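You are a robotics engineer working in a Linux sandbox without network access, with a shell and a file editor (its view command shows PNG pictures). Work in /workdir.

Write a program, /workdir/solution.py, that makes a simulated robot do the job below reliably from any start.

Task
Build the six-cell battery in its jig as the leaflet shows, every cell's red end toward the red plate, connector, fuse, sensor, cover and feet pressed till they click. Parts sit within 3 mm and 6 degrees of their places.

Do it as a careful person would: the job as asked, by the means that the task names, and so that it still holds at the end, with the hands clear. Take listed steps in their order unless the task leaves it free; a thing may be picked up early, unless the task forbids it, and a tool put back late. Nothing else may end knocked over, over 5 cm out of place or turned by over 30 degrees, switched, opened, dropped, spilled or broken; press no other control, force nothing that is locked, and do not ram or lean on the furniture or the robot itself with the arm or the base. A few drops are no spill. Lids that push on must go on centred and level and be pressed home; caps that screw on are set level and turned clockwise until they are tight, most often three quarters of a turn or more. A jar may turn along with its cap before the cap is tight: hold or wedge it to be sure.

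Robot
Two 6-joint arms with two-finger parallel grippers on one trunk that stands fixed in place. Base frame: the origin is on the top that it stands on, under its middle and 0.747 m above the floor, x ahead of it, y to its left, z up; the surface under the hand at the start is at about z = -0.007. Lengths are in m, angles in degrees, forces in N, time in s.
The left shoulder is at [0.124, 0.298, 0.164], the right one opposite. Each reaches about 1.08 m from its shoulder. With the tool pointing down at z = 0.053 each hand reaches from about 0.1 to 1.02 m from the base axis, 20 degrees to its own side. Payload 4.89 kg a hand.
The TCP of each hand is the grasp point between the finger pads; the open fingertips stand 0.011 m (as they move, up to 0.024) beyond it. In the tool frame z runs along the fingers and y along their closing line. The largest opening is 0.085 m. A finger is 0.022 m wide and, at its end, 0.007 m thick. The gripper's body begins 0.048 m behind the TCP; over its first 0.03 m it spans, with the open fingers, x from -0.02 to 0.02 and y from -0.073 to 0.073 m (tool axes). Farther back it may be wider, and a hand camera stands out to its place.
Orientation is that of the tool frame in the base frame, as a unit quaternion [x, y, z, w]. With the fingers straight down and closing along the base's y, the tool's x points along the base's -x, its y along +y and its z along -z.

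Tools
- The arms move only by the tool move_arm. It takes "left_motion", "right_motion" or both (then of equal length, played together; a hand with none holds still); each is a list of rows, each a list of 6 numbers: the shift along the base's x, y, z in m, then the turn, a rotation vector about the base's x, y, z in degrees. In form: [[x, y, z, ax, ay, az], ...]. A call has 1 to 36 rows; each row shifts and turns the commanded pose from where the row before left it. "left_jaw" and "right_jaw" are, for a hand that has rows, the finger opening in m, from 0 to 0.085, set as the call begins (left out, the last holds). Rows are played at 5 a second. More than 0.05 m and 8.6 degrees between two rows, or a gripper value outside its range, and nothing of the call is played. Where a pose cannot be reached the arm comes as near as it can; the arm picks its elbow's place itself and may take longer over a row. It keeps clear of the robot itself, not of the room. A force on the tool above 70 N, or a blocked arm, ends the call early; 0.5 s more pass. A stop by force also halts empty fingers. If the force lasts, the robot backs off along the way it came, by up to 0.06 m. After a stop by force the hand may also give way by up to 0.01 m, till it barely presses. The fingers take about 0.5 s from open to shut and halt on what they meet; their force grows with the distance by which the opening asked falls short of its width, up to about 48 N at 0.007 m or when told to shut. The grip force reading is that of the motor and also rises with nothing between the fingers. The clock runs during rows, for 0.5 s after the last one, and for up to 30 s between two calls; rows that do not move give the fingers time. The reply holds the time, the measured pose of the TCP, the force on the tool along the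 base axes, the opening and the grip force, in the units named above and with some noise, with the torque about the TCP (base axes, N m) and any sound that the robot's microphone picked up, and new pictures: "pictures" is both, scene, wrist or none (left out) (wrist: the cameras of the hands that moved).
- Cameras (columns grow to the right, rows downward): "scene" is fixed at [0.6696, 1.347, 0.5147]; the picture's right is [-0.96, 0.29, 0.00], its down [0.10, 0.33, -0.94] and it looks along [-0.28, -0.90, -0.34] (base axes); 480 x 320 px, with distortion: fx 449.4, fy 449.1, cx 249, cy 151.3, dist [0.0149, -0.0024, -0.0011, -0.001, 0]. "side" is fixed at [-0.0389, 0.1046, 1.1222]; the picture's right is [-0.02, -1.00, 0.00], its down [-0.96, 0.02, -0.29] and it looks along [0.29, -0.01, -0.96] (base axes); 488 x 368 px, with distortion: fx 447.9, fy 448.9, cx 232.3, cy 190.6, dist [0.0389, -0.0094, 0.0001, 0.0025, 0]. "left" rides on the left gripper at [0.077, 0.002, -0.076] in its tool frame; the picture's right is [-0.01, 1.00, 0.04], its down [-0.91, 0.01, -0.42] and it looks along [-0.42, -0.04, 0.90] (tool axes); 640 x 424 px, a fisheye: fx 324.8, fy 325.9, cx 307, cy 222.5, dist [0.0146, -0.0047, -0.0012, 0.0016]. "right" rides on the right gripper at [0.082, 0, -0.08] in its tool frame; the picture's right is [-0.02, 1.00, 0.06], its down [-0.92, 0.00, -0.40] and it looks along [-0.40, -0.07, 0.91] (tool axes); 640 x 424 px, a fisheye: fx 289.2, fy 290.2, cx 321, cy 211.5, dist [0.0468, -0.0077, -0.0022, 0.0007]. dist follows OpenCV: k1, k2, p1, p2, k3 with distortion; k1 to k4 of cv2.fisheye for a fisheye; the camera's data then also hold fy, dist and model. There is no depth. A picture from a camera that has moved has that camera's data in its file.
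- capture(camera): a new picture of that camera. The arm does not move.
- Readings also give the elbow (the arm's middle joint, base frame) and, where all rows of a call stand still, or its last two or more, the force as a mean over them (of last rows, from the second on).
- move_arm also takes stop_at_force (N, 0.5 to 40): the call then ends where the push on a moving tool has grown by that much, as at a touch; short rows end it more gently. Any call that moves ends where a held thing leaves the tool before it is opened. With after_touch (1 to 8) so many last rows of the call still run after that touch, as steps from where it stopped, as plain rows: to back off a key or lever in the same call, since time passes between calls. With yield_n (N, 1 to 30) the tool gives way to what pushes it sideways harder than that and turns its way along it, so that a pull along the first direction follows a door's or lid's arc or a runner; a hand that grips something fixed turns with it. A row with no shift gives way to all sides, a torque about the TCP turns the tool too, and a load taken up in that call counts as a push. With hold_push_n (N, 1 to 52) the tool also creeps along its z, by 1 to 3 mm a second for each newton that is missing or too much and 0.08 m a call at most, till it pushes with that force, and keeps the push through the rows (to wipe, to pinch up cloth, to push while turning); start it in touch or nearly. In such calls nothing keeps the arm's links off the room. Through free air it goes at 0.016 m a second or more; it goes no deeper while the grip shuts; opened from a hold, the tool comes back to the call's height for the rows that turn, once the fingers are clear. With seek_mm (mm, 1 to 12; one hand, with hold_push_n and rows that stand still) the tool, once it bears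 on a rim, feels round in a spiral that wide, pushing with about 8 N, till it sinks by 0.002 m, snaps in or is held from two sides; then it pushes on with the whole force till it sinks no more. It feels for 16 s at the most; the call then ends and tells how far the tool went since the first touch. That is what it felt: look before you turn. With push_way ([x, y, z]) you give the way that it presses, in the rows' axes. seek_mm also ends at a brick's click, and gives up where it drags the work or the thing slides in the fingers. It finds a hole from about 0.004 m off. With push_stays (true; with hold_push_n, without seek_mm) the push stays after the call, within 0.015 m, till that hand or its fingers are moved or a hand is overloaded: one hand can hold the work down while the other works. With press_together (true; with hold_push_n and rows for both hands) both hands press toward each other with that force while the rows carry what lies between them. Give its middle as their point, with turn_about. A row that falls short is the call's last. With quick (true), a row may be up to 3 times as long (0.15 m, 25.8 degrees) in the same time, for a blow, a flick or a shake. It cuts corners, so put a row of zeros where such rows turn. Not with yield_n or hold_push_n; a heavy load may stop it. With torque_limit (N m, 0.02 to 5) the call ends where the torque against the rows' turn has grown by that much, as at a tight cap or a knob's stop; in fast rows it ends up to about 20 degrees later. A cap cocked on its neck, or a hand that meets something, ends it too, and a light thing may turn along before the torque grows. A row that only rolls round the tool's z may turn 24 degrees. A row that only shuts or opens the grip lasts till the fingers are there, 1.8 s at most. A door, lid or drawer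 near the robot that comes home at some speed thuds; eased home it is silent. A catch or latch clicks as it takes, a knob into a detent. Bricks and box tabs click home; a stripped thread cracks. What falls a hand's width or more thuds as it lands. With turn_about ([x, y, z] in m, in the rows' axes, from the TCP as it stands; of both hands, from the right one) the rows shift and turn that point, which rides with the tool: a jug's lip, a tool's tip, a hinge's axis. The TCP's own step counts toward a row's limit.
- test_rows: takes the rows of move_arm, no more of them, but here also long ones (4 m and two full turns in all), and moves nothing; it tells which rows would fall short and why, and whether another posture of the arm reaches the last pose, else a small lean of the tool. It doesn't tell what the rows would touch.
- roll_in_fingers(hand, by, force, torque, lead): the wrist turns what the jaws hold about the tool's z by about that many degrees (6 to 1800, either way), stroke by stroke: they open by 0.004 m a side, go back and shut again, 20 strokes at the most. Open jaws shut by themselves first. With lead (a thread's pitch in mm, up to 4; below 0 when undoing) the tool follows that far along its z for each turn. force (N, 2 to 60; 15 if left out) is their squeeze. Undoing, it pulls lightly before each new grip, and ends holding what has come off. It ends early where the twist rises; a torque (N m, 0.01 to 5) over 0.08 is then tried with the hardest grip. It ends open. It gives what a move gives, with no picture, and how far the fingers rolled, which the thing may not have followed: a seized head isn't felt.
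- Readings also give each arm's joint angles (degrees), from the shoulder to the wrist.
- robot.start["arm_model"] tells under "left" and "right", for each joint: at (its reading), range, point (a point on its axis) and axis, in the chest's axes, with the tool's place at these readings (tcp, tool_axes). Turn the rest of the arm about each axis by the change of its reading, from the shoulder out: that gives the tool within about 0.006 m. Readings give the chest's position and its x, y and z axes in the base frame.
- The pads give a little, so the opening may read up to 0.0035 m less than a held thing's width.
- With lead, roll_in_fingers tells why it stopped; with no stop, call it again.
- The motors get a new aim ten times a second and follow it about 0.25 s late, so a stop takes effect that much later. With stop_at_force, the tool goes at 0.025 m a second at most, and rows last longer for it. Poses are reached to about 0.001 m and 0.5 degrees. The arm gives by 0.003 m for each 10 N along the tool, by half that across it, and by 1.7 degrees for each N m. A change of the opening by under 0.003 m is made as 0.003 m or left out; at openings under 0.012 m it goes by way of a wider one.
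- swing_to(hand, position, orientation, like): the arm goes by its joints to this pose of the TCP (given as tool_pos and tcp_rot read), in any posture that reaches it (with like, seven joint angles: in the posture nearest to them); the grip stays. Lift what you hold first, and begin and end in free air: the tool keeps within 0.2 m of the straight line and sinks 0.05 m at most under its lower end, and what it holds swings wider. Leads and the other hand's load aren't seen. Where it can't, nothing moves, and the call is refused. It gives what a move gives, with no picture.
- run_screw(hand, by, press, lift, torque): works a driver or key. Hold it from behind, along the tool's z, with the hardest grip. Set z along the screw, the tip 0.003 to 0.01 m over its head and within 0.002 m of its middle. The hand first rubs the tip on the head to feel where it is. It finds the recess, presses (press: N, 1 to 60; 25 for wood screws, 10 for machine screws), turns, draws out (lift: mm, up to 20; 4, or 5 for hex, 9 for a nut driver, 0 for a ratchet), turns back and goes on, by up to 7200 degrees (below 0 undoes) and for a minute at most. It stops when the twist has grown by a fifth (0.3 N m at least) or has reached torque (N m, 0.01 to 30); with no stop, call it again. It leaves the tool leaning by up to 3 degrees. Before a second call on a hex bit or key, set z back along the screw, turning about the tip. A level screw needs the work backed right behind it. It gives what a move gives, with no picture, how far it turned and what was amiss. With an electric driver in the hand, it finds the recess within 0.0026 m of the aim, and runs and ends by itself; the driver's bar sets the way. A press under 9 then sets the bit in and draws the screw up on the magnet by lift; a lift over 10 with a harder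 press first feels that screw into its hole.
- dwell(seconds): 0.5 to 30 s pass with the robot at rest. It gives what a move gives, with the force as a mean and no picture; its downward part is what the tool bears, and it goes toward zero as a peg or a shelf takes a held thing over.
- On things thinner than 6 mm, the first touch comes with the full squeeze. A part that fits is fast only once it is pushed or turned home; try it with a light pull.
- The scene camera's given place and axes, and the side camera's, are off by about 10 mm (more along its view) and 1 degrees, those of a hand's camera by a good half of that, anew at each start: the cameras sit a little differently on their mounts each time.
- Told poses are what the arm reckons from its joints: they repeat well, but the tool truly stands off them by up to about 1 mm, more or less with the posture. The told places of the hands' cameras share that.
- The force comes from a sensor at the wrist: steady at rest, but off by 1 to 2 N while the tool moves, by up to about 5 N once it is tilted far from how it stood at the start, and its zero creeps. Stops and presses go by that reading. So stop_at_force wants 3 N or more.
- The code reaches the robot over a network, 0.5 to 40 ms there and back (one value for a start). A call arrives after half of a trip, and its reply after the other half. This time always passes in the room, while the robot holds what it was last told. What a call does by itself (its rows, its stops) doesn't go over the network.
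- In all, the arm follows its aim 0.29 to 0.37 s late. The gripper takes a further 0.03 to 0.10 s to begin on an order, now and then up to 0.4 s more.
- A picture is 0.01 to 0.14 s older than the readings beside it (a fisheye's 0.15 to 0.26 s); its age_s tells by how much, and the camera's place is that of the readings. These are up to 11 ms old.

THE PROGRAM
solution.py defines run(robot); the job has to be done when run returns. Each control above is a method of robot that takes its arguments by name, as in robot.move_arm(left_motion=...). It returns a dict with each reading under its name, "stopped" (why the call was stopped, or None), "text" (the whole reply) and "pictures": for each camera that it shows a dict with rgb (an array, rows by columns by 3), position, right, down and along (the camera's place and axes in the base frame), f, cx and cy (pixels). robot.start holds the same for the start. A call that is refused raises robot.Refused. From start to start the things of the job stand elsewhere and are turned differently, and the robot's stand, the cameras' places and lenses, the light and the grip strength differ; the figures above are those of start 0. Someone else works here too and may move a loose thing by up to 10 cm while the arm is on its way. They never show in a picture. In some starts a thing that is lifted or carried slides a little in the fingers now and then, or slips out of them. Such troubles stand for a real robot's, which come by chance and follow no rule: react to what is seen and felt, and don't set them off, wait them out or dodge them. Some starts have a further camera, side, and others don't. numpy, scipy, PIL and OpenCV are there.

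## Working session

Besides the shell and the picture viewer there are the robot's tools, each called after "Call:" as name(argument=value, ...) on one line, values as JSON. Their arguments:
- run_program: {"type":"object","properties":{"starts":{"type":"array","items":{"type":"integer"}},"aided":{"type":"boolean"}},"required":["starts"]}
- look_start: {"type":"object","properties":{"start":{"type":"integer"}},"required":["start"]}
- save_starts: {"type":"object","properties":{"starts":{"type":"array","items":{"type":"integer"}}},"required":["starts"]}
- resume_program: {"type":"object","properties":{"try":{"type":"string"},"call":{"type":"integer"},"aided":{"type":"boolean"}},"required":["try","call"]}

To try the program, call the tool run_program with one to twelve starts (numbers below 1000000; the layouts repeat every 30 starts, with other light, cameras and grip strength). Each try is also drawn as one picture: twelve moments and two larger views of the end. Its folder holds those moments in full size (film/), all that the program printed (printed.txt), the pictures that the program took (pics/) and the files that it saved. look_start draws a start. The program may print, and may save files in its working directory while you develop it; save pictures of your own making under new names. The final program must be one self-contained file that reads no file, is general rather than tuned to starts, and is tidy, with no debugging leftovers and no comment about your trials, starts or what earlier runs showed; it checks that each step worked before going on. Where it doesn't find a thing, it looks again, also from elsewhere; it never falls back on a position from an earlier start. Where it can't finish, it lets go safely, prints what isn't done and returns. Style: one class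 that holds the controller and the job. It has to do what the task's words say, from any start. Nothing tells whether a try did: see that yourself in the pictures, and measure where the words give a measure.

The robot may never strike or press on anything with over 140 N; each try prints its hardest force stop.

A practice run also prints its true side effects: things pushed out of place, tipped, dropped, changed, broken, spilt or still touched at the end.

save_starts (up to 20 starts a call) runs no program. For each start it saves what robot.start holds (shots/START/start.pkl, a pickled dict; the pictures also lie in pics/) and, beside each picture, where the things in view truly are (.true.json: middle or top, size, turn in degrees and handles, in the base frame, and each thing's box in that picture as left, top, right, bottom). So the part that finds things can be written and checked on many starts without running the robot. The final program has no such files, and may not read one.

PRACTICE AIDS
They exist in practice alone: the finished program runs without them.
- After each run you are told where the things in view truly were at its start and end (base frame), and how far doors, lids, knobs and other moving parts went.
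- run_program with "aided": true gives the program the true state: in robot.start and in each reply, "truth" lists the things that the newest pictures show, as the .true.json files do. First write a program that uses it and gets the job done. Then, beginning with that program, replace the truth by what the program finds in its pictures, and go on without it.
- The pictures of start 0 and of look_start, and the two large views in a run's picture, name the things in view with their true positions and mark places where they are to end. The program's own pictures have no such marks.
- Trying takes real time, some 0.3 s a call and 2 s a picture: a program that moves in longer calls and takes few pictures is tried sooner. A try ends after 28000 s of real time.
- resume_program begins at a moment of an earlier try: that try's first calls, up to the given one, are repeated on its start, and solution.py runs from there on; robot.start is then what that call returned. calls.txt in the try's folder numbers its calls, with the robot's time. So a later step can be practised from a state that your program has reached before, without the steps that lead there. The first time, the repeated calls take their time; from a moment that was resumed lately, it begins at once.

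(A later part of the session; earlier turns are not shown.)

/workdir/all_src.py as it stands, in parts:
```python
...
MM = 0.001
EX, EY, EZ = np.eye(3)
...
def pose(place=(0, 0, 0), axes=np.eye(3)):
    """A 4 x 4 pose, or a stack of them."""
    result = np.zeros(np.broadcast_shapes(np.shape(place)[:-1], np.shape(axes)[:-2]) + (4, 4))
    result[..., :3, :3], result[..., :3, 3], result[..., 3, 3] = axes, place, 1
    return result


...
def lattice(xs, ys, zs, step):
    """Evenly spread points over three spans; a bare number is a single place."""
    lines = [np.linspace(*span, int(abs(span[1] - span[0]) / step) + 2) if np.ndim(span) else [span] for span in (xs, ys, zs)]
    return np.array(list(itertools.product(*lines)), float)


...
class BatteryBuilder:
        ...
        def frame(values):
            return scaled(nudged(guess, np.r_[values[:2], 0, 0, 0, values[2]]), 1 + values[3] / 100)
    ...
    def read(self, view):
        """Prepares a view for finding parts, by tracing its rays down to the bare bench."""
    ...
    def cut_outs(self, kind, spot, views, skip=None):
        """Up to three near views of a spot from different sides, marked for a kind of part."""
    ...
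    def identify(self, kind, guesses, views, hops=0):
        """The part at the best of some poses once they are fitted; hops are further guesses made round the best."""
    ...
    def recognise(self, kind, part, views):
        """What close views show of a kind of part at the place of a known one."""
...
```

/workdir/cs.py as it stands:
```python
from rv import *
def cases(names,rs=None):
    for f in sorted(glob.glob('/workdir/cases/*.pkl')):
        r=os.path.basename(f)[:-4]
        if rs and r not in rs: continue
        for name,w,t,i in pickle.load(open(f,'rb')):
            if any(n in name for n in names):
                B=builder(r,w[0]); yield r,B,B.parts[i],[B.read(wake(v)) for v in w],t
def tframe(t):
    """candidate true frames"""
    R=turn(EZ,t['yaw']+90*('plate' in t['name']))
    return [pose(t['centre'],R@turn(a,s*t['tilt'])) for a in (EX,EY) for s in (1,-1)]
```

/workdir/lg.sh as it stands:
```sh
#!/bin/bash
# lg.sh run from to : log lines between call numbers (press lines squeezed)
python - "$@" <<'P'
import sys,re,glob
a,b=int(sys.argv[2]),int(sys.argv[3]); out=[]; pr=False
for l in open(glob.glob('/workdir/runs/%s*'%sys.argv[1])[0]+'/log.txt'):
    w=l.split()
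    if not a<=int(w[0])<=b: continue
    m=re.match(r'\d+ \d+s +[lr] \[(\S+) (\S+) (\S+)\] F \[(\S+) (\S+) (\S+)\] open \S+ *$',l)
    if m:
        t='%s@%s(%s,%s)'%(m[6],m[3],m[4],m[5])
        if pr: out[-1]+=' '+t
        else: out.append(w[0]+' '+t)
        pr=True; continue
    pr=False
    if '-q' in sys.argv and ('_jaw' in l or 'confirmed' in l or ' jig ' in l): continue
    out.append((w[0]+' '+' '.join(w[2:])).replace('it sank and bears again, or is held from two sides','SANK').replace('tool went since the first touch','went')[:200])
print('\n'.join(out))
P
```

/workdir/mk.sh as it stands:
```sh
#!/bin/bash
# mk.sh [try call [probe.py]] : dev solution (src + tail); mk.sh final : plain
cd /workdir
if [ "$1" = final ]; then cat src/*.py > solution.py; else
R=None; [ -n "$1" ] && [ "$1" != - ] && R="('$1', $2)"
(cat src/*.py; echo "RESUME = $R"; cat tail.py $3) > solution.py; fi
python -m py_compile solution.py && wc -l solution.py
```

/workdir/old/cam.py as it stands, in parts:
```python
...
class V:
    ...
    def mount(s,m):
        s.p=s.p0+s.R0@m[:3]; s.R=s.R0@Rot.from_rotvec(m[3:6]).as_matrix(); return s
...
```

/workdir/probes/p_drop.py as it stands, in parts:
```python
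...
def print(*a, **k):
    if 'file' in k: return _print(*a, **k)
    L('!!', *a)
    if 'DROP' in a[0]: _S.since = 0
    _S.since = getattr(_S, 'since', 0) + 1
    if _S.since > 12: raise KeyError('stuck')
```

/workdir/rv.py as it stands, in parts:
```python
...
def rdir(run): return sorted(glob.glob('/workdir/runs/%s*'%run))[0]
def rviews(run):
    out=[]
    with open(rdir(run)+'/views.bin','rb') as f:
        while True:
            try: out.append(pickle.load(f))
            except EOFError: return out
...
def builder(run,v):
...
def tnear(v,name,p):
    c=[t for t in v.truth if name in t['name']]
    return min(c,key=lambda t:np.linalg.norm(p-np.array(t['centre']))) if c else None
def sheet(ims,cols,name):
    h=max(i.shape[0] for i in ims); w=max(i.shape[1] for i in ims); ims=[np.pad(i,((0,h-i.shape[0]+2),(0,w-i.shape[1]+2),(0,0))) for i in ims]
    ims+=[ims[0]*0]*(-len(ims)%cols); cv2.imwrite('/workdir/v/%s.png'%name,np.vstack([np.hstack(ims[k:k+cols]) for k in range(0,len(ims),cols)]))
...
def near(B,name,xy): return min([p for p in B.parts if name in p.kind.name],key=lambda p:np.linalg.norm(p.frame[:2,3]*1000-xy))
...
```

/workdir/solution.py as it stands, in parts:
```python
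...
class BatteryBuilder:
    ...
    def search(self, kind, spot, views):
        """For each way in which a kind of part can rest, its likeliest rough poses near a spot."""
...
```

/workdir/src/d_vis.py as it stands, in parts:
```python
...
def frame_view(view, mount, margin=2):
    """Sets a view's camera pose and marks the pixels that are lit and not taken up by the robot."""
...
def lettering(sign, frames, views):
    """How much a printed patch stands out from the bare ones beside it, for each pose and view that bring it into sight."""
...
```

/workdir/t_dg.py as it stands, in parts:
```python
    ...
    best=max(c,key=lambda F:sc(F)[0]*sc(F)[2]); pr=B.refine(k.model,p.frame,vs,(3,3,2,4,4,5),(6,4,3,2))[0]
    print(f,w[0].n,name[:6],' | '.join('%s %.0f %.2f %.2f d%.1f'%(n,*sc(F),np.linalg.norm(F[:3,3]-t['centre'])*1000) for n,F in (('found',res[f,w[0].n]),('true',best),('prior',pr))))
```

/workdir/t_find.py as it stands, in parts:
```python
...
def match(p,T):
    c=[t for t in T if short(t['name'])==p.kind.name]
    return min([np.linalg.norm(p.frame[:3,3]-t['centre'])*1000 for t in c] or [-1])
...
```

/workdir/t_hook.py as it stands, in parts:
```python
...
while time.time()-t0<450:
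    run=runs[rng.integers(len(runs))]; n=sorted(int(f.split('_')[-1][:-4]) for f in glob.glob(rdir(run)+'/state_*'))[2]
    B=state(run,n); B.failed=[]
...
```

```bash
cd /workdir && cat > t_tr.py <<'E'
from rv import *
run,name=sys.argv[1:3]; last=None
for v in rviews(run):
    c=sorted((tuple(np.round(np.array(t['centre'])*1000).astype(int).tolist()),t['tilt']) for t in v.truth if name in t['name'])
    new=[x for x in c if not any(np.linalg.norm(np.subtract(x[0],y[0]))<3 and abs(x[1]-y[1])<15 for y in (last or []))]
    if new: print(v.n,v.tag,new)
    last=[y for y in (last or [])][-3:]+new if new else last
E
python t_tr.py 040_start146 minus; echo; python t_tr.py 040_start147 link; grep -h '!!' runs/040_start146/log.txt; echo;  grep -h '!!' runs/040_start147/log.txt
```

```text
7 sweep [((431, 54, 7), 0)]
171 insert [((341, 69, 43), 1)]
191 examine [((342, 69, 19), 0)]
1210 examine [((409, 44, 7), 91)]

7 sweep [((234, 449, -1), 0), ((292, 276, 5), 0)]
346 insert [((291, -12, 29), 179), ((303, 62, 13), 0)]
370 examine [((290, -11, 13), 180)]
345 460s !! board: the fingers didn't close on the board
368 492s !! board: the left arm stopped short: stopped in row 3 (left hand): the held thing left the tool; the commanded pose is now the measured one
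391 523s !! board: the left arm stopped short: stopped in row 3 (left hand): the held thing left the tool; the commanded pose is now the measured one
790 1000s !! cell: the right arm stopped short: stopped in row 5 (right hand): the held thing left the tool; the commanded pose is now the measured one
1004 1265s !! cell: DROP
1134 1418s !! cover: DROP
1178 1480s !! cover: the right arm stopped short: stopped in row 26 (right hand): the held thing left the tool; the commanded pose is now the measured one
1292 1640s !! foot: DROP
1486 1863s !! foot: the foot wasn't where it had been seen
1589 1999s !! foot: the foot wasn't where it had been seen
1645 2062s !! The battery is built.

222 331s !! link plate: DROP
244 364s !! link plate: there is no free way for the right arm
264 392s !! link plate: there is no free way for the right arm
392 555s !! plus plate: DROP
535 740s !! board: DROP
574 786s !! board: the board isn't home in its seat
744 1003s !! connector: DROP
881 1182s !! fuse: DROP
1033 1371s !! sensor: DROP
1178 1548s !! cell: DROP
1388 1795s !! cell: DROP
1511 1939s !! cover: DROP
1623 2071s !! foot: DROP
1782 2230s !! The battery is built.
```

```bash
cd /workdir && ./lg.sh 040_start146 1130 1240 -q | cut -c1-180; echo; ./lg.sh 040_start147 220 365 -q | cut -c1-180; cat > t_tmp.py <<'E'
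from rv import *
ims=[]
vs=[v for v in rviews('040_start146') if 1134<v.n<1215]; print([(v.n,v.tag) for v in vs])
for v in vs[2:14:2]: ims.append(cv2.resize(cv2.imdecode(v.png,1)[...,::-1],None,fx=.66,fy=.66))
sheet(ims,3,'a')
E
python t_tmp.py
```

```text
1134 !! cover: DROP
1143 stock cover [274 -39] 0.32 MISSING []
1143 == cover [274.5 -39.6 14.9] wall 1592
1152 examined up [-0 -0.6 0.8] est-true [-5.8 -1.6 -2.1] yaw 176 tilt 26
1152 == foot [230 -60.4 5.6] wall 1604
1161 examined up [-0 0 1]
1161 plan right seat None w 13/25 tilt 0>0 tip [0 0 -1.1] [195.1 83.9 5.6]
1172 lower None err [0 0.1 -0.3]
1178 r [203.3 63 89] F [0 0 1] open 4.8/0 the held thing left the tool
1178 !! cover: the right arm stopped short: stopped in row 26 (right hand): the held thing left the tool; the commanded pose is now the measured one
1187 stock foot [204 41] 0.65 MISSING []
1187 == cover [276.2 -39.6 18.9] wall 1649
1196 examined up [-0 -0.6 0.8] est-true [-4.1 -2.4 0.7] yaw 178 tilt 26
1203 lower None err [0.1 0 -0.2]
1207 == cover [280.1 -24.5 21.7] wall 1686
1216 examined up [0 0.6 0.8] est-true [-1.7 -1.1 6] yaw -0 tilt 23
1224 lower None err [-0.5 0.1 0.1]
1228 == cover [316.5 55.8 30] wall 1725
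1237 examined up [0 0.3 0.9] est-true [0.5 -0 -0.3] yaw -0 tilt 19
1237 plan right seat 0 w 54/66 tilt 19>0 tip [0 0 -1.3] [332.2 -30.3 24.6]

222 !! link plate: DROP
231 stock link [222 81] 0.86 MISSING []
231 == link plate [234.1 448.9 -0.5] wall 580
240 examined up [-0 0 1] est-true [-0.2 0.4 0.5] yaw 90 tilt 0
240 plan right seat 0 w 5/17 tilt 0>0 tip [0 0 0.9] [303.8 61.2 12.1]
244 test right hand would fall short: row 31 (row 31: the arm would meet the robot's body; short by 0.006 m and 0.0 degrees; no clear posture reaches the last pose from here; it do
244 !! link plate: there is no free way for the right arm
247 == link plate [233.8 449.4 -0.5] wall 605
251 test right hand would fall short: row 30 (row 30: the arm would meet the robot's body; short by 0.015 m and 1.0 degrees; no clear posture reaches the last pose from here; it do
260 examined up [0 0 1] est-true [-0.1 0.2 0.5] yaw 90 tilt 0
260 plan right seat 0 w 42/54 tilt 0>0 tip [0 0 0.9] [303.8 61.2 12.1]
264 test right hand would fall short: row 26 (row 26: the arm would meet the robot's body; short by 0.006 m and 1.0 degrees; no clear posture reaches the last pose from here; it do
264 !! link plate: there is no free way for the right arm
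267 == link plate [233.9 449.2 -0.5] wall 631
276 examined up [0 -0 1] est-true [0.1 0.3 0.5] yaw 90 tilt 0
276 plan right seat 0 w 5/17 tilt 15>15 tip [5.9 0 1.2] [303.8 61.2 12.1]
287 lower None err [0.7 -0.4 -0.2]
296 load [0.1 -0 -0.1 -0 -0.2 -0] sup None est-true [11.9 -214.8 24] yaw -149 tilt 0
300 lower 7.7 err [-0.2 0.6 7.7]
304 lower None err [0.4 0.3 0.6]
313 lower -0.4 err [0.1 0.3 -0.4]
317 == link plate [222.8 81.5 -0.5] wall 684
326 examined up [0 0 1] est-true [-69.1 -195 -5.5] yaw 30 tilt 0
326 plan left seat 1 w 5/17 tilt 0>0 tip [0 0 0.9] [290.5 -11.6 12.1]
337 lower None err [0.5 0.1 0.1]
346 load [0.1 0.1 0.1 -0 -0.2 0.1] sup None est-true [-0.7 -0 -0.1] yaw 90 tilt 179
350 lower 7.4 err [-0.5 0.5 7.4]
354 lower None err [-0.2 0.1 -0.1]
363 lower -0.7 err [0.3 -0.4 -0.7]
[(1140, 'look_round'), (1143, 'look_round'), (1146, 'examine'), (1149, 'examine'), (1152, 'examine'), (1155, 'examine'), (1158, 'examine'), (1161, 'examine'), (1167, 'pick'), (1184, 'look_round'), (1187, 'look_round'), (1190, 'examine'), (1193, 'examine'), (1196, 'examine'), (1210, 'examine'), (1213, 'examine')]
```

View /workdir/v/a.png

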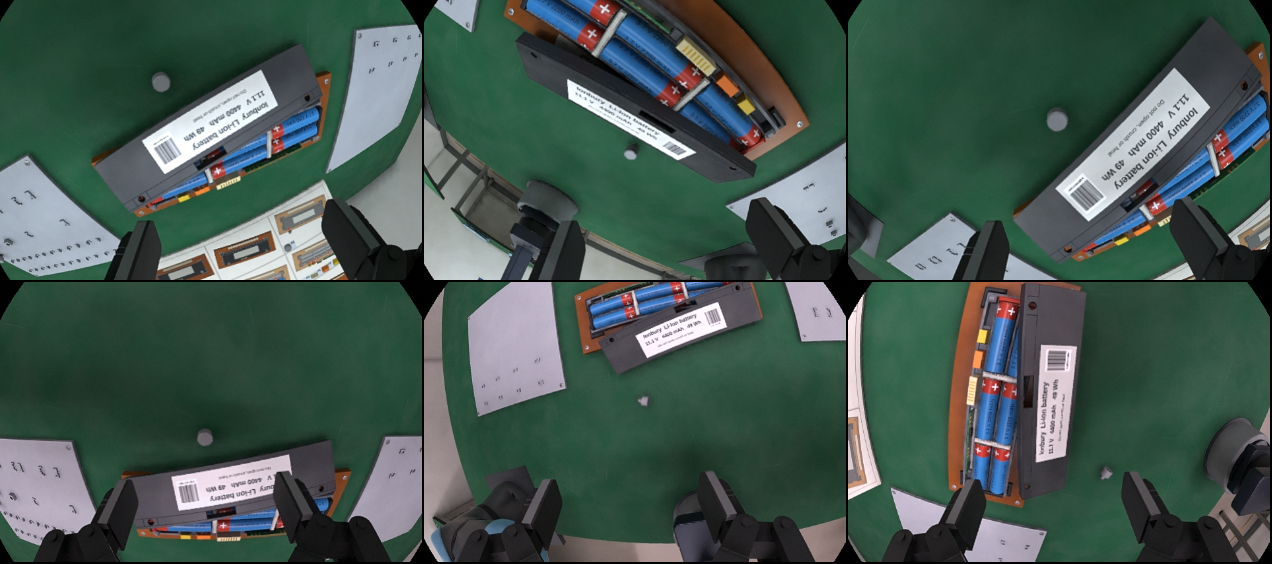

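```bash
cd /workdir; cat > t_tmp.py <<'E'
from rv import *
for v in rviews('040_start146'):
    if 1090<v.n<1215: print(v.n,v.tag,[(t['centre'],t['tilt']) for t in v.truth if 'minus' in t['name']])
E
python t_tmp.py; cat t_ex.py; cat par.sh; ls runs | awk -F_ '{print $1}' | uniq -c | tail -14 | tr '\n' ' '
```

```text
1109 examine [([0.341, 0.07, 0.019], 0)]
1112 examine [([0.341, 0.07, 0.019], 0)]
1115 examine [([0.341, 0.07, 0.019], 0)]
1121 pick [([0.341, 0.07, 0.019], 0)]
1140 look_round [([0.341, 0.07, 0.019], 0)]
1143 look_round [([0.341, 0.07, 0.019], 0)]
1146 examine [([0.341, 0.07, 0.019], 0)]
1149 examine [([0.341, 0.07, 0.019], 0)]
1152 examine [([0.341, 0.07, 0.019], 0)]
1155 examine [([0.341, 0.07, 0.019], 0)]
1158 examine [([0.341, 0.07, 0.019], 0)]
1161 examine [([0.341, 0.07, 0.019], 0)]
1167 pick [([0.341, 0.07, 0.019], 0)]
1184 look_round [([0.341, 0.07, 0.019], 0)]
1187 look_round [([0.341, 0.07, 0.019], 0)]
1190 examine [([0.341, 0.07, 0.019], 0)]
1193 examine [([0.341, 0.07, 0.019], 0)]
1196 examine [([0.341, 0.07, 0.019], 0)]
1210 examine [([0.409, 0.044, 0.007], 91)]
1213 examine [([0.409, 0.044, 0.007], 91)]
"""t_ex.py half names... ; prints cases where examine is off"""
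from cs import *
half=int(sys.argv[1]); names=os.environ.get('N','').split(',')
rs=[os.path.basename(f)[:-4] for f in sorted(glob.glob('cases/%s*.pkl'%os.environ.get('R','')))][half::2]; res={}; n=0; t0=time.time(); sh={}
for r,B,p,w,t in cases(names,rs):
    it=iter(w[:3] if len(w)>2 else [w[0],altered(w[0],clear=0*w[0].clear),w[1]]); B.look=lambda *a:next(it); B.read=lambda v:v; B.find_again=lambda *a:0; n+=1; name=p.kind.name
    if p.seat is not None: continue
    try: B.examine(p)
    except RuntimeError as e: print(r,w[0].n,name,'LOST',t and t['tilt']); continue
    res[r,w[0].n]=p.frame
    if w[0].n==179: continue
    if t:
        d=(p.frame[:3,3]-t['centre'])*1000; tilt=np.degrees(np.arccos(np.clip(p.frame[2,2],-1,1))); yaw=wrapped(heading(p.frame[:3,0])-t['yaw']-90*('plate' in name))
        bad=np.linalg.norm(d)>2.2 or name!='cell' and abs(tilt-t['tilt'])>7 or name!='foot' and abs(p.frame[2,0])<.7 and min(abs(yaw),999 if name in('cell','shell','cover') else 180-abs(yaw))>6
        if bad: print(r,w[0].n,name,'d',d.round(1),'tilt %.0f true %d yaw %.0f'%(tilt,t['tilt'],yaw),'up',p.frame[2,:3].round(1))
pickle.dump(res,open('cases/res%d.bin'%half,'wb')); print(999,n,'cases %.0fs'%(time.time()-t0))
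#!/bin/bash
# usage: par.sh script.py args...  (splits args over 2 procs)
export OMP_NUM_THREADS=1 OPENBLAS_NUM_THREADS=1 OPENCV_FOR_THREADS_NUM=1
f=$1; shift; a=(); b=(); i=0
for x in "$@"; do if ((i++%2)); then b+=($x); else a+=($x); fi; done
(python $f "${a[@]}" 2>&1 & python $f "${b[@]}" 2>&1; wait) | sort -s -n -k1,1
      7 027       7 028       7 029       7 030       7 031       1 032       1 033       1 034       7 035       1 036       1 037       7 038       6 039       7 040 
```

```bash
cd /workdir; cat > t_flip.py <<'E'
from rv import *
for run in sys.argv[1:]:
    vs=rviews(run); ex=[v for v in vs if v.tag=='examine' and v.n<700]
    for n in sorted(int(f.split('_')[-1][:-4]) for f in glob.glob(rdir(run)+'/state_*')):
        w=[v for v in ex if v.n>n][:3]
        line=[l for l in open(rdir(run)+'/log.txt') if l.startswith('%d '%n) and '==' in l]
        if len(w)<3 or not line or 'plate' not in line[-1]: continue
        xy=[float(x) for x in line[-1].split('[')[1].split()[:2]]
        B=builder(run,w[-1]); p=near(B,'plate',xy); t=tnear(w[-1],p.kind.name,p.frame[:3,3])
        if not t or 35<t['tilt']<145 and np.linalg.norm(p.frame[:3,3]-t['centre'])<.02: continue
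        for v in w: v.image=cv2.imdecode(v.png,1); frame_view(v,B.mount[v.hand])
        R=[B.read(v) for v in w]; k=p.kind; f=B.recognise(k,p,R)
        if f.frame[2,2]<.7: continue
        C=B.cut_outs(k,f.frame[:3,3],R,p); a=B.identify(k,[f.frame],C,3); b=B.identify(k,[f.frame@pose(axes=k.flips[1])],C,3)
        print(int(100*b.evidence/a.evidence),run,n,k.name,t['tilt'],'%.2f %.2f'%(a.trust,b.trust))
E
time ./par.sh t_flip.py $(ls runs | grep -E '^0(30|31|35|38|39|40)') | tail -25
```

```text
121 039_start142 460 plus plate 0 0.75 0.83
123 031_start115 195 link plate 0 0.98 0.74
124 030_start109 142 minus plate 0 0.67 0.75
124 030_start105 193 link plate 0 0.53 0.60
124 035_start123 241 link plate 0 0.49 0.56
124 039_start145 195 link plate 0 1.12 0.87
126 031_start117 237 link plate 0 0.96 0.72
127 030_start112 319 minus plate 0 0.90 0.68
127 040_start147 231 link plate 0 0.66 0.74
128 038_start127 229 link plate 0 0.98 0.75
128 030_start110 192 link plate 0 0.44 0.52
128 031_start118 190 link plate 0 0.96 0.74
129 039_start142 299 minus plate 0 0.48 0.55
133 030_start112 406 link plate 0 0.65 0.49
135 040_start147 467 plus plate 0 1.03 0.84
136 038_start129 170 minus plate 0 1.02 0.81
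137 031_start117 187 link plate 0 0.40 0.50
138 031_start115 238 link plate 0 0.95 0.76
139 030_start112 453 plus plate 0 0.67 0.80
141 035_start124 145 minus plate 0 0.83 0.67
145 038_start130 320 plus plate 0 0.68 0.82
154 035_start121 235 link plate 0 0.57 0.47
156 040_start147 194 link plate 0 0.44 0.59
172 031_start115 287 plus plate 0 1.00 0.89
173 040_start147 317 link plate 0 0.61 0.84
real	5m24.499s
user	9m31.578s
sys	0m3.409s
```

```bash
cd /workdir && cat > t_flip.py <<'E'
from rv import *
for run in sys.argv[1:]:
    vs=rviews(run)
    for i,u in enumerate(vs):
        if u.tag!='pick' or vs[i-1].tag!='examine' or u.n>800: continue
        w=vs[i-3:i]
        line=[l for l in open(rdir(run)+'/log.txt') if '==' in l and int(l.split()[0])<u.n][-1]
        if 'plate' not in line: continue
        xy=[float(x) for x in line.split('[')[1].split()[:2]]
        B=builder(run,u); p=near(B,'plate',xy); t=tnear(u,p.kind.name,p.frame[:3,3])
        for v in w: v.image=cv2.imdecode(v.png,1); frame_view(v,B.mount[v.hand])
        tint={'black':(1,1,1),'white':(-1,-1,-1),'red':(-1,.5,.5)}[p.kind.colour]
        s=Record(normal=EY,across=0*EZ,tint=np.array(tint),patches=[lattice((-15,15),2.5,z,1)*B.scale*MM for z in (5.15,-5.15)])
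        m=lettering(s,p.frame@pose(axes=p.kind.twins),w)
        print(int(100*np.mean(m)) if m else -999,run,u.n,p.kind.colour,'up %.1f'%p.frame[2,2],t and t['tilt'],np.round(m,2))
E
./par.sh t_flip.py $(ls runs | grep -E '^0(27|29|30|31|35|38|39|40)') > /tmp/f; for c in black white red; do grep -c $c /tmp/f; grep $c /tmp/f | head -9;  grep $c /tmp/f | awk '{print $1}' | awk 'NR%8==0' | tr '\n' ' '; echo; done; awk '$7>120' /tmp/f
```

```text
64
-999 040_start142 377 black up 1.0 0 []
-999 040_start142 397 black up 1.0 0 []
-66 029_start100 185 black up 1.0 0 [-0.67]
18 038_start127 155 black up 1.0 0 [-1.13  1.51]
27 031_start115 164 black up 1.0 0 [ 1.89 -1.34]
28 030_start112 303 black up 1.0 0 [ 1.82 -1.25]
33 040_start142 537 black up 1.0 0 [0.17 0.5 ]
34 039_start142 311 black up 1.0 0 [-0.07  0.76]
34 039_start142 339 black up 1.0 0 [ 1.49 -0.81]
34 86 151 187 214 232 255 296 
137
-108 040_start147 332 white up 1.0 0 [-1.19 -0.99]
-93 038_start129 225 white up 1.0 0 [ 0.23 -2.1 ]
-59 035_start121 204 white up 1.0 0 [-1.13 -0.07]
-59 038_start128 201 white up 1.0 0 [ 0.19 -1.37]
-59 040_start147 209 white up 1.0 0 [-0.61 -0.57]
-56 039_start142 425 white up 1.0 0 [-0.78 -0.35]
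-55 038_start129 253 white up 1.0 0 [-0.86 -0.24]
-54 040_start149 246 white up 1.0 0 [-0.15 -0.94]
-52 038_start129 279 white up 1.0 1 [-0.15 -0.91]
-54 -41 -36 -30 -27 -23 -15 -12 -6 3 12 19 31 44 49 61 86 
76
-36 031_start115 302 red up 1.0 0 [-0.8   0.07]
-24 029_start98 377 red up 1.0 0 [-0.7   0.22]
-8 038_start130 335 red up 1.0 0 [-0.77  0.38  0.12]
-7 038_start128 327 red up 1.0 0 [ 0.6  -0.76]
-5 031_start114 366 red up 1.0 0 [ 0.48 -0.59]
-4 030_start109 353 red up 1.0 0 [ 0.1 -0.2]
-3 040_start142 705 red up 1.0 0 [-0.04]
-3 027_start85 300 red up 1.0 0 [-0.52  0.46]
10 038_start133 460 red up 1.0 0 [-0.16  0.37]
-3 19 22 30 36 45 51 65 76 
```

```bash
cd /workdir; cp -r src old/src_040; ./mk.sh final; awk '{l=length($0); if(l>140)a++; if(l>130)b++; if(l>120)c++} END{print a,b,c}' solution.py; python -m pyflakes solution.py; python -m black --version; python - <<'E'
import ast,re
s=open('solution.py').read(); t=ast.parse(s)
names=[n.name for n in ast.walk(t) if isinstance(n,ast.FunctionDef)]+[x.id for n in t.body if isinstance(n,ast.Assign) for g in n.targets for x in ast.walk(g) if isinstance(x,ast.Name)]
print('unused',[n for n in names if len(re.findall(r'\b%s\b'%n,s))<2])
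print('attrs once',[a for a in set(re.findall(r'self\.(\w+)',s)) if len(re.findall(r'\b%s\b'%a,s))<2])
for f in ast.walk(t):
    if isinstance(f,ast.FunctionDef):
        st={x.id for x in ast.walk(f) if isinstance(x,ast.Name) and isinstance(x.ctx,ast.Store)}|{a.arg for a in f.args.args}; ld={x.id for x in ast.walk(f) if isinstance(x,ast.Name) and isinstance(x.ctx,ast.Load)}
        if st-ld-{'_'}: print(f.name,st-ld)
print('no docstring',[f.name for n in t.body for f in ([n] if isinstance(n,ast.FunctionDef) else n.body if isinstance(n,ast.ClassDef) else []) if isinstance(f,ast.FunctionDef) and not ast.get_docstring(f)])
E
```

```text
2145 solution.py
29 76 162
unused ['__init__']
attrs once []
top_view {'self'}
no docstring ['turn', 'inverse', 'shifted', 'step_between', 'scaled', 'placed', 'unit', 'dot', 'heading', 'wrapped', 'arm_gap', 'outline', 'inside', 'with_edges', 'shell_solids', 'altered', 'without', 'greenness', '__init__', 'tool', 'opening', 'force', 'room', 'rise', 'spot_jig', 'missing', 'search_bench', 'fitted', 'loose', 'free_seats', 'seat_pose', 'loose_within', 'run']
python3.13: No module named pyflakes
python3.13: No module named black
```

```bash
cd /workdir && cat > wrap.py <<'E'
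import glob,re,ast
LIM=132
def split(line,stack):
    """stack: columns of brackets open at the line's start"""
    st=list(stack); best=None; q=None
    for i,c in enumerate(line):
        if q: q=None if c==q else q; continue
        if c=='"': q=c; continue
        if c=='#': break
        if c in '([{': st.append(i+1)
        elif c in ')]}': st.pop()
        elif c==' ' and st and line[:i].strip():
            rest=line[i+1:]
            k=0 if re.match(r'for ',rest) else .3 if re.match(r'(if|or|and) ',rest) else .5 if line[i-1]==',' else .7 if re.match(r'[+-] ',rest) else None
            if k is None or i>LIM or st[-1]+len(rest)>LIM or re.search(r'for [\w, ()]*,$',line[:i]) and ' in ' not in line[:i].rsplit('for ',1)[-1]: continue
            cost=len(st)+k-i/400+(len(rest)<12)*.6
            if not best or cost<best[0]: best=(cost,line[:i],' '*st[-1]+rest)
    return best,st
for f in sorted(glob.glob('src/*.py')):
    out=[]; stack=[]; doc=False
    for l in open(f).read().split('\n'):
        n=l.count('"""')
        if doc or n:
            doc^=n==1; out.append(l)
            if len(l)>LIM: print('DOC',l)
            continue
        b,stack=split(l,stack)
        if len(l)>LIM and b: out+=b[1:]
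        else:
            out.append(l)
            if len(l)>LIM: print('LEFT',l)
    open(f,'w').write('\n'.join(out))
E
cp solution.py /tmp/before.py; python wrap.py; ./mk.sh final; python -c "
import ast; print(ast.dump(ast.parse(open('/tmp/before.py').read()))==ast.dump(ast.parse(open('solution.py').read())))"; diff /tmp/before.py solution.py | grep '^>' | cut -c3- | head -70
```

```text
DOC         """From a touch, pushes straight down over a pose till just past a click, or to a force or a height; returns the height reached."""
LEFT             index = np.flatnonzero((grasps.widths == width) & (opening > width + 0.0015) & (tools[:, 2, 2] < STEEPEST) & (np.abs(tools[:, 2, 1]) < 0.5))
DOC         """The next move for a part, or None: to its seat (0), else onto a free spot, upright (1), lying (2) or just as it is (3)."""
DOC         """Makes one move with a loose part, or with a neighbour that hems it in; one that is hard to take goes to a free spot first."""
2209 solution.py
True
    return link_gaps(arm_state(hand, tools, opening)[1][:, 2:], radii[2:], arm_state(OTHER[hand], other_tools)[1],
                     radii).min((1, 2))
                  link_gaps(links[:, 3:], LINK_RADII[3:], POST, POST_RADII).min((1, 2)),
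                  arm_gap(hand, tools, other_tools, opening)], 0)
            printed = [name
                       for name, rim in prints if normal[2] > 0.9 and (rim[0] < point)[:2].all() and (point < rim[2])[:2].all()]
    return build_model(gripper_solids(WIDEST)[-1:], [(line * [1, side, 1]) @ face for line in lines for side in (1, -1)],
                       faces=[face])
                            lattice((-11, 11), (gap + 1, gap + 12), tip - 18, 12),
                            lattice((-15, 15), (gap + 2, gap + 22), tip - 38, 16),
            for bite in MM * np.r_[3, 4, 4.6, 5.3, 6:10,
                                   10.5:17:1.5] if strip.any() and abs(offset) < 1.5 * np.abs(sideways).max() else ():
    add("shell", shell_solids(), [(level, 58, 60, (-9.5, 1.5), 0)], [(0, 0, 0, 0)], flips=(level, half_turn),
        crown=(0, CHANNEL, 10.9), piece=6,
            rests=(level, lying), twins=(level, half_turn), flips=(level, turn(EY, 180)), rim=None
            if name == "plus" else rim, piece=3)
            ("fuse", "orange", 8, 17.5, 48, (0, 90, 180, 270),
             printed(EY, EZ, (-3, 0, 3), band(3.8, 5.8), band(-1, 1) * [0.4, 1, 1])),
            ("sensor", "yellow", 6, 17.5, 70, (0, 180),
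             printed(EY, EZ, (-6, -6, 0), band(4.4, 5.6), band(1.9, 2.4), band(7.6, 7.8)))):
    add("cell",
        [("blue", drum([(-32, 9.13), (18.3, 9.13)], 0) + 9.13 * EZ), ("red", drum([(18.3, 9.13), (32, 9.13)], 0) + 9.13 * EZ)],
        [(lengthwise, 65, 6, (-2.1, 7.9), 0), (level, 18.2, 32, (-3.1, -0.9), -0.3)],
        [(x, y, 2.7, 0) for y in ROWS[::-1] for x in BAYS],
        rests=(level, turn(EY, 90), turn(EY, 57), turn(EY, 180)), twins=[turn(EZ, way) for way in range(0, 360, 45)], axis=EZ,
        catch=4.8, piece=3)
    points, middles, aheads = (placed(frames, each)
                               for each in (model.points, model.middles[some], (model.middles + 0.1 * model.spans)[some]))
        faces = owner, model.patch * slants[owner, index], sample(view.clear, pixels), np.choose(tones,
                                                                                                 sample(view.marks, pixels).T)
        owner, index = np.nonzero(np.where(model.smooth[some], first != second,
                                           first | second) & (middles[..., 2] > under(view.rim, middles)))
    (x0, y0), (x1, y1) = np.clip([pixels.min(0), pixels.max(0)], [[0], [2]],
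                                 np.array(view.clear.shape[::-1]) - [[2], [0]]).astype(int)
        if unit(view.camera[:3, 3] - points[0]) @ frame[:3, :3] @ sign.normal > 0.25 and sample(view.clear,
                                                                                                project(view, points)).min() > 0:
PECKS = np.array([(0, 0), (1.4, 0), (-1.4, 0), (0, 1.2), (0, -1.2), (2.8, 0), (-2.8, 0), (1.5, 1.3), (-1.5, -1.3), (1.5, -1.3),
                  (-1.5, 1.3)])
        return pose(self.reply[hand + "_tool_pos"] + self.offset[hand],
                    Rotation.from_quat(self.reply[hand + "_tcp_rot"]).as_matrix())
                stops = [shifted(end, (top - end[2, 3] + 0.008 * (attempt % 60 - 1) ** 2) * EZ)
                         for end in (start, goal) if attempt % 60]
            step = np.r_[np.clip(0.6 * miss[:2] + 0.1 * force[:2], -0.8, 0.8), -2.4
                         if force[2] < 20 else -1.6, 0.6 * miss[3:] + rocking]
            gap = (segment_gap(eyes[:, None], spot + 0.02 * rays[:, None], screens[:, :, 0], screens[:, :, 1])
                   - np.r_[LINK_BULK[:3], POST_BULK]).min(1)
                    + np.abs(np.degrees(np.arccos(rays[:, 2])) - slant) / 12 + np.abs(tools[:, 2, 1])
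                    + 200 * np.maximum(0.02 - gap, 0))
        greys = [np.median(sample(cv2.blur(np.float32(view.image), (3, 3)),
                                  project(view, placed(view.tool, knuckle * [1, side, 1]))), 0)
        return frame(fit_edges(lambda values: [(view, view.camera, model, frame(values), ()) for view in views], spread,
                               windows)[0])
                views.append(self.look(placed(bench, (0.2 * side, 0.17, 0)),
                                       heading(bench[:3, :3] @ (0.3 * side, -1, 0)), 28, 0.31))
        self.map_bench(self.fit_on_bench(leaflet_model(), self.spot_leaflet(outlines, bench), outlines, (6, 6, 1.5, 2),
                                         (10, 6, 4, 3)))
        for paint, model, frame in [(TABLE, table, bench), *self.fixtures,
                                    leaflet] + [(PLINTH, plinth, pose(BASE[hand] * [1, 1, 0])) for hand in SIDE]:
            return cv2.remap(chart, np.float32((eye[:2] - MAP_CORNER) / MM) + slope * np.float32((height - eye[2]) / MM), None,
                             cv2.INTER_NEAREST)
        worth = np.array([sample(view.clear, project(view, points)).mean() ** 3 for view in views]) * rays[:, 2] / dot(rays,
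                                                                                                                       rays) ** 1.5
        others = [(part.kind.model, part.frame)
                  for part in without(self.parts, skip, *self.fixed) if np.linalg.norm(part.frame[:3, 3] - spot) < 0.3]
        slope = min(50 * np.ptp(under(self.ground, spot + lattice((-size, size), (-size, size), 0, size / 6))) / size,
                    50) * (size < 0.06)
            values = self.chance.uniform(-1, 1, (int((100 + 6000 * size) * (1 + slope / 30)), 5)) * np.r_[0.8 * half[:2], 180,
                                                                                                          slope, slope]
        return self.settled(kind.model,
                            nudged(frame, np.r_[0, 0, 0, unit(np.cross(up, EZ)) * np.degrees(np.arccos(min(up[2], 1)))]))
```

```bash
cd /workdir && cp old/src_040/*.py src/ && ./mk.sh final && awk 'length($0)>132{print NR": "$0}' solution.py | sed 's/:  */: /'
```

```text
2145 solution.py
190: return link_gaps(arm_state(hand, tools, opening)[1][:, 2:], radii[2:], arm_state(OTHER[hand], other_tools)[1], radii).min((1, 2))
202: link_gaps(links[:, 3:], LINK_RADII[3:], POST, POST_RADII).min((1, 2)), arm_gap(hand, tools, other_tools, opening)], 0)
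310: printed = [name for name, rim in prints if normal[2] > 0.9 and (rim[0] < point)[:2].all() and (point < rim[2])[:2].all()]
371: return build_model(gripper_solids(WIDEST)[-1:], [(line * [1, side, 1]) @ face for line in lines for side in (1, -1)], faces=[face])
386: lattice((-11, 11), (gap + 1, gap + 12), tip - 18, 12), lattice((-15, 15), (gap + 2, gap + 22), tip - 38, 16),
409: for bite in MM * np.r_[3, 4, 4.6, 5.3, 6:10, 10.5:17:1.5] if strip.any() and abs(offset) < 1.5 * np.abs(sideways).max() else ():
535: add("shell", shell_solids(), [(level, 58, 60, (-9.5, 1.5), 0)], [(0, 0, 0, 0)], flips=(level, half_turn), crown=(0, CHANNEL, 10.9), piece=6,
543: rests=(level, lying), twins=(level, half_turn), flips=(level, turn(EY, 180)), rim=None if name == "plus" else rim, piece=3)
558: ("fuse", "orange", 8, 17.5, 48, (0, 90, 180, 270), printed(EY, EZ, (-3, 0, 3), band(3.8, 5.8), band(-1, 1) * [0.4, 1, 1])),
559: ("sensor", "yellow", 6, 17.5, 70, (0, 180), printed(EY, EZ, (-6, -6, 0), band(4.4, 5.6), band(1.9, 2.4), band(7.6, 7.8)))):
566: add("cell", [("blue", drum([(-32, 9.13), (18.3, 9.13)], 0) + 9.13 * EZ), ("red", drum([(18.3, 9.13), (32, 9.13)], 0) + 9.13 * EZ)],
567: [(lengthwise, 65, 6, (-2.1, 7.9), 0), (level, 18.2, 32, (-3.1, -0.9), -0.3)], [(x, y, 2.7, 0) for y in ROWS[::-1] for x in BAYS],
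576: rests=(level, turn(EY, 90), turn(EY, 57), turn(EY, 180)), twins=[turn(EZ, way) for way in range(0, 360, 45)], axis=EZ, catch=4.8, piece=3)
819: points, middles, aheads = (placed(frames, each) for each in (model.points, model.middles[some], (model.middles + 0.1 * model.spans)[some]))
826: faces = owner, model.patch * slants[owner, index], sample(view.clear, pixels), np.choose(tones, sample(view.marks, pixels).T)
828: owner, index = np.nonzero(np.where(model.smooth[some], first != second, first | second) & (middles[..., 2] > under(view.rim, middles)))
847: (x0, y0), (x1, y1) = np.clip([pixels.min(0), pixels.max(0)], [[0], [2]], np.array(view.clear.shape[::-1]) - [[2], [0]]).astype(int)
862: if unit(view.camera[:3, 3] - points[0]) @ frame[:3, :3] @ sign.normal > 0.25 and sample(view.clear, project(view, points)).min() > 0:
877: PECKS = np.array([(0, 0), (1.4, 0), (-1.4, 0), (0, 1.2), (0, -1.2), (2.8, 0), (-2.8, 0), (1.5, 1.3), (-1.5, -1.3), (1.5, -1.3), (-1.5, 1.3)])
905: return pose(self.reply[hand + "_tool_pos"] + self.offset[hand], Rotation.from_quat(self.reply[hand + "_tcp_rot"]).as_matrix())
1000: stops = [shifted(end, (top - end[2, 3] + 0.008 * (attempt % 60 - 1) ** 2) * EZ) for end in (start, goal) if attempt % 60]
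1060: """From a touch, pushes straight down over a pose till just past a click, or to a force or a height; returns the height reached."""
1068: step = np.r_[np.clip(0.6 * miss[:2] + 0.1 * force[:2], -0.8, 0.8), -2.4 if force[2] < 20 else -1.6, 0.6 * miss[3:] + rocking]
1118: gap = (segment_gap(eyes[:, None], spot + 0.02 * rays[:, None], screens[:, :, 0], screens[:, :, 1]) - np.r_[LINK_BULK[:3], POST_BULK]).min(1)
1122: + np.abs(np.degrees(np.arccos(rays[:, 2])) - slant) / 12 + np.abs(tools[:, 2, 1]) + 200 * np.maximum(0.02 - gap, 0))
1159: greys = [np.median(sample(cv2.blur(np.float32(view.image), (3, 3)), project(view, placed(view.tool, knuckle * [1, side, 1]))), 0)
1267: return frame(fit_edges(lambda values: [(view, view.camera, model, frame(values), ()) for view in views], spread, windows)[0])
1283: views.append(self.look(placed(bench, (0.2 * side, 0.17, 0)), heading(bench[:3, :3] @ (0.3 * side, -1, 0)), 28, 0.31))
1287: self.map_bench(self.fit_on_bench(leaflet_model(), self.spot_leaflet(outlines, bench), outlines, (6, 6, 1.5, 2), (10, 6, 4, 3)))
1298: for paint, model, frame in [(TABLE, table, bench), *self.fixtures, leaflet] + [(PLINTH, plinth, pose(BASE[hand] * [1, 1, 0])) for hand in SIDE]:
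1329: return cv2.remap(chart, np.float32((eye[:2] - MAP_CORNER) / MM) + slope * np.float32((height - eye[2]) / MM), None, cv2.INTER_NEAREST)
1388: worth = np.array([sample(view.clear, project(view, points)).mean() ** 3 for view in views]) * rays[:, 2] / dot(rays, rays) ** 1.5
1389: others = [(part.kind.model, part.frame) for part in without(self.parts, skip, *self.fixed) if np.linalg.norm(part.frame[:3, 3] - spot) < 0.3]
1399: slope = min(50 * np.ptp(under(self.ground, spot + lattice((-size, size), (-size, size), 0, size / 6))) / size, 50) * (size < 0.06)
1408: values = self.chance.uniform(-1, 1, (int((100 + 6000 * size) * (1 + slope / 30)), 5)) * np.r_[0.8 * half[:2], 180, slope, slope]
1429: return self.settled(kind.model, nudged(frame, np.r_[0, 0, 0, unit(np.cross(up, EZ)) * np.degrees(np.arccos(min(up[2], 1)))]))
1437: guess = found[0].frame @ nudged(pose(), self.chance.normal(0, jumps) * (self.chance.random(6) < (0.8, 0.4, 0.4, 0.4, 0.3, 0.3)))
1444: for (frame, support, odds), evidence, share in zip(fits, *pose_scores(model, np.array([fit[0] for fit in fits]), views)):
1445: found.append(Record(kind=kind, frame=frame, evidence=evidence * support ** 1.5 * odds, trust=share + support - 0.4, seat=None, presses=0))
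1454: blockers = [(part.kind.model, part.frame) for part in self.fixed if box_gap(frame[:3, 3], part.frame, part.kind.model.half) < 0.02]
1478: part.trust -= 0.15 * sum(name == kind.name and np.linalg.norm(part.frame[:3, 3] - place) < 0.015 for name, place in self.dismissed)
1505: self.parts += [picks[row][column] for row, column in zip(*linear_sum_assignment(-merits)) if merits[row, column] > least]
1543: return min(self.loose(name), key=lambda part: np.linalg.norm(part.frame[:3, 3] - BASE[self.hand]) - 3 * min(part.trust, 0.5))
1583: views = [self.read(self.look(spot, side + way, slant, 0.145 + 0.4 * kind.model.half[0])) for way, slant in ((0, 38), (end, 20), (180, 38))]
1587: rivals = [self.recognise(self.kinds[name], part, views) for name in LOOK_ALIKES if name != kind.name and self.free_seats(self.kinds[name])]
1588: found = max([rival for rival in rivals if rival.trust > 0.35 and rival.evidence > 1.3 * found.evidence] or [found], key=lambda each: each.evidence)
1590: self.parts += [found] * (found.kind is not kind and not any(overlap(found, other) for other in self.parts if other.kind is found.kind))
1668: index = np.flatnonzero((grasps.widths == width) & (opening > width + 0.0015) & (tools[:, 2, 2] < STEEPEST) & (np.abs(tools[:, 2, 1]) < 0.5))
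1679: tried = [np.abs((tools[index] - tool) * (1, 1, 1, 10)).max((1, 2)) < 0.2 for who, tool in self.failed if who == hand]
1685: room = np.minimum(self.best_room(hand, tools, opening=opening, low=True), self.best_room(hand, self.hovering(tools, 0.015), opening=opening))
1687: return np.where(room > 0.002, 25 * np.minimum(room, 0.01) - 0.3 * reach - np.maximum(reach - 0.8, 0) + 0.03 * (hand == self.hand), -1)
1710: options.append(Record(part=part, hand=hand, grasp=kind.grasps.frames[index[able[best]]], width=width, opening=opening,
1719: """The next move for a part, or None: to its seat (0), else onto a free spot, upright (1), lying (2) or just as it is (3)."""
1742: ends, shares, leans, depths = np.array(list(itertools.product((1, -1), (0.75, 0.55, 0.95), (0, 20, 40), np.arange(1.7, 5, 0.2) * MM))).T
1748: for hand, index, merits, opening in self.picks(altered(kind, grasps=edges), frame @ levelling, (widened(relief, 2), widened(relief, 5)))
1754: index = np.flatnonzero((frames[:, 2, 2] < -0.99) & (frames[:, 0, 0] * away > 0.9) & ((frames[:, 0, 3] - grasp[0, 3]) * away > 0.046))
1755: takes = self.transfers(part, [(OTHER[hand], index, kind.grasps.merits[index], 0.022)], [self.seat_pose(kind, 0)], widened(relief, 1), 0)
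1758: room = np.min([self.room(each, tools[each] @ pose(back * EZ), tools[OTHER[each]], 0.03) for each in SIDE for back in (-0.03, -0.08)], 0)
1807: step, support = fit_edges(lambda step: [(view, view.camera, shape, view.tool @ nudged(load.held, start + step), ())], spread, windows)
1814: merits = supports + [fit(ends, step, ())[1] for step in steps] + pose_scores(ends, view.tool @ nudged(load.held, steps), [view])[1]
1815: doubts = np.minimum(0.06 * np.abs(steps[:, 0]), 0.35) + np.maximum(0.02 * steps[:, 2], -0.12 * steps[:, 2]) + 0.1 * np.abs(steps[:, 5])
1831: (view, view.camera, part.kind.model, error @ slide @ part.frame, [each for each in fronts if each[1] is not part.frame]) for part in host]
1892: entered = self.feel_in(shifted(place, drop * EZ), entry - drop, max(kind.catch - drop, 0.0024), np.clip(spare, 0, 0.006))
1916: spares = np.minimum.accumulate([headroom(relief, inverse(error) @ self.aim[self.hand], gripper_points(each)) for each in openings])
1954: tools = np.array([shifted(tool, tool[:3, 0] * (MM, MM, 0) * shift) for tool in fingertip_poses(spot, axes) for shift in (0, 4, -4)])
1963: for top in self.pressing_poses(hand, part, placed(frame, part.kind.crown), heading(frame[:3, 0]) + np.array([0, 180, 90, -90]))[:1]:
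1979: backs, leans = np.outer(self.chance.uniform(0, model.half.max() + 0.014, 9000), way), self.chance.uniform(-1, 1, (9000, 3))
2073: """Makes one move with a loose part, or with a neighbour that hems it in; one that is hard to take goes to a free spot first."""
```

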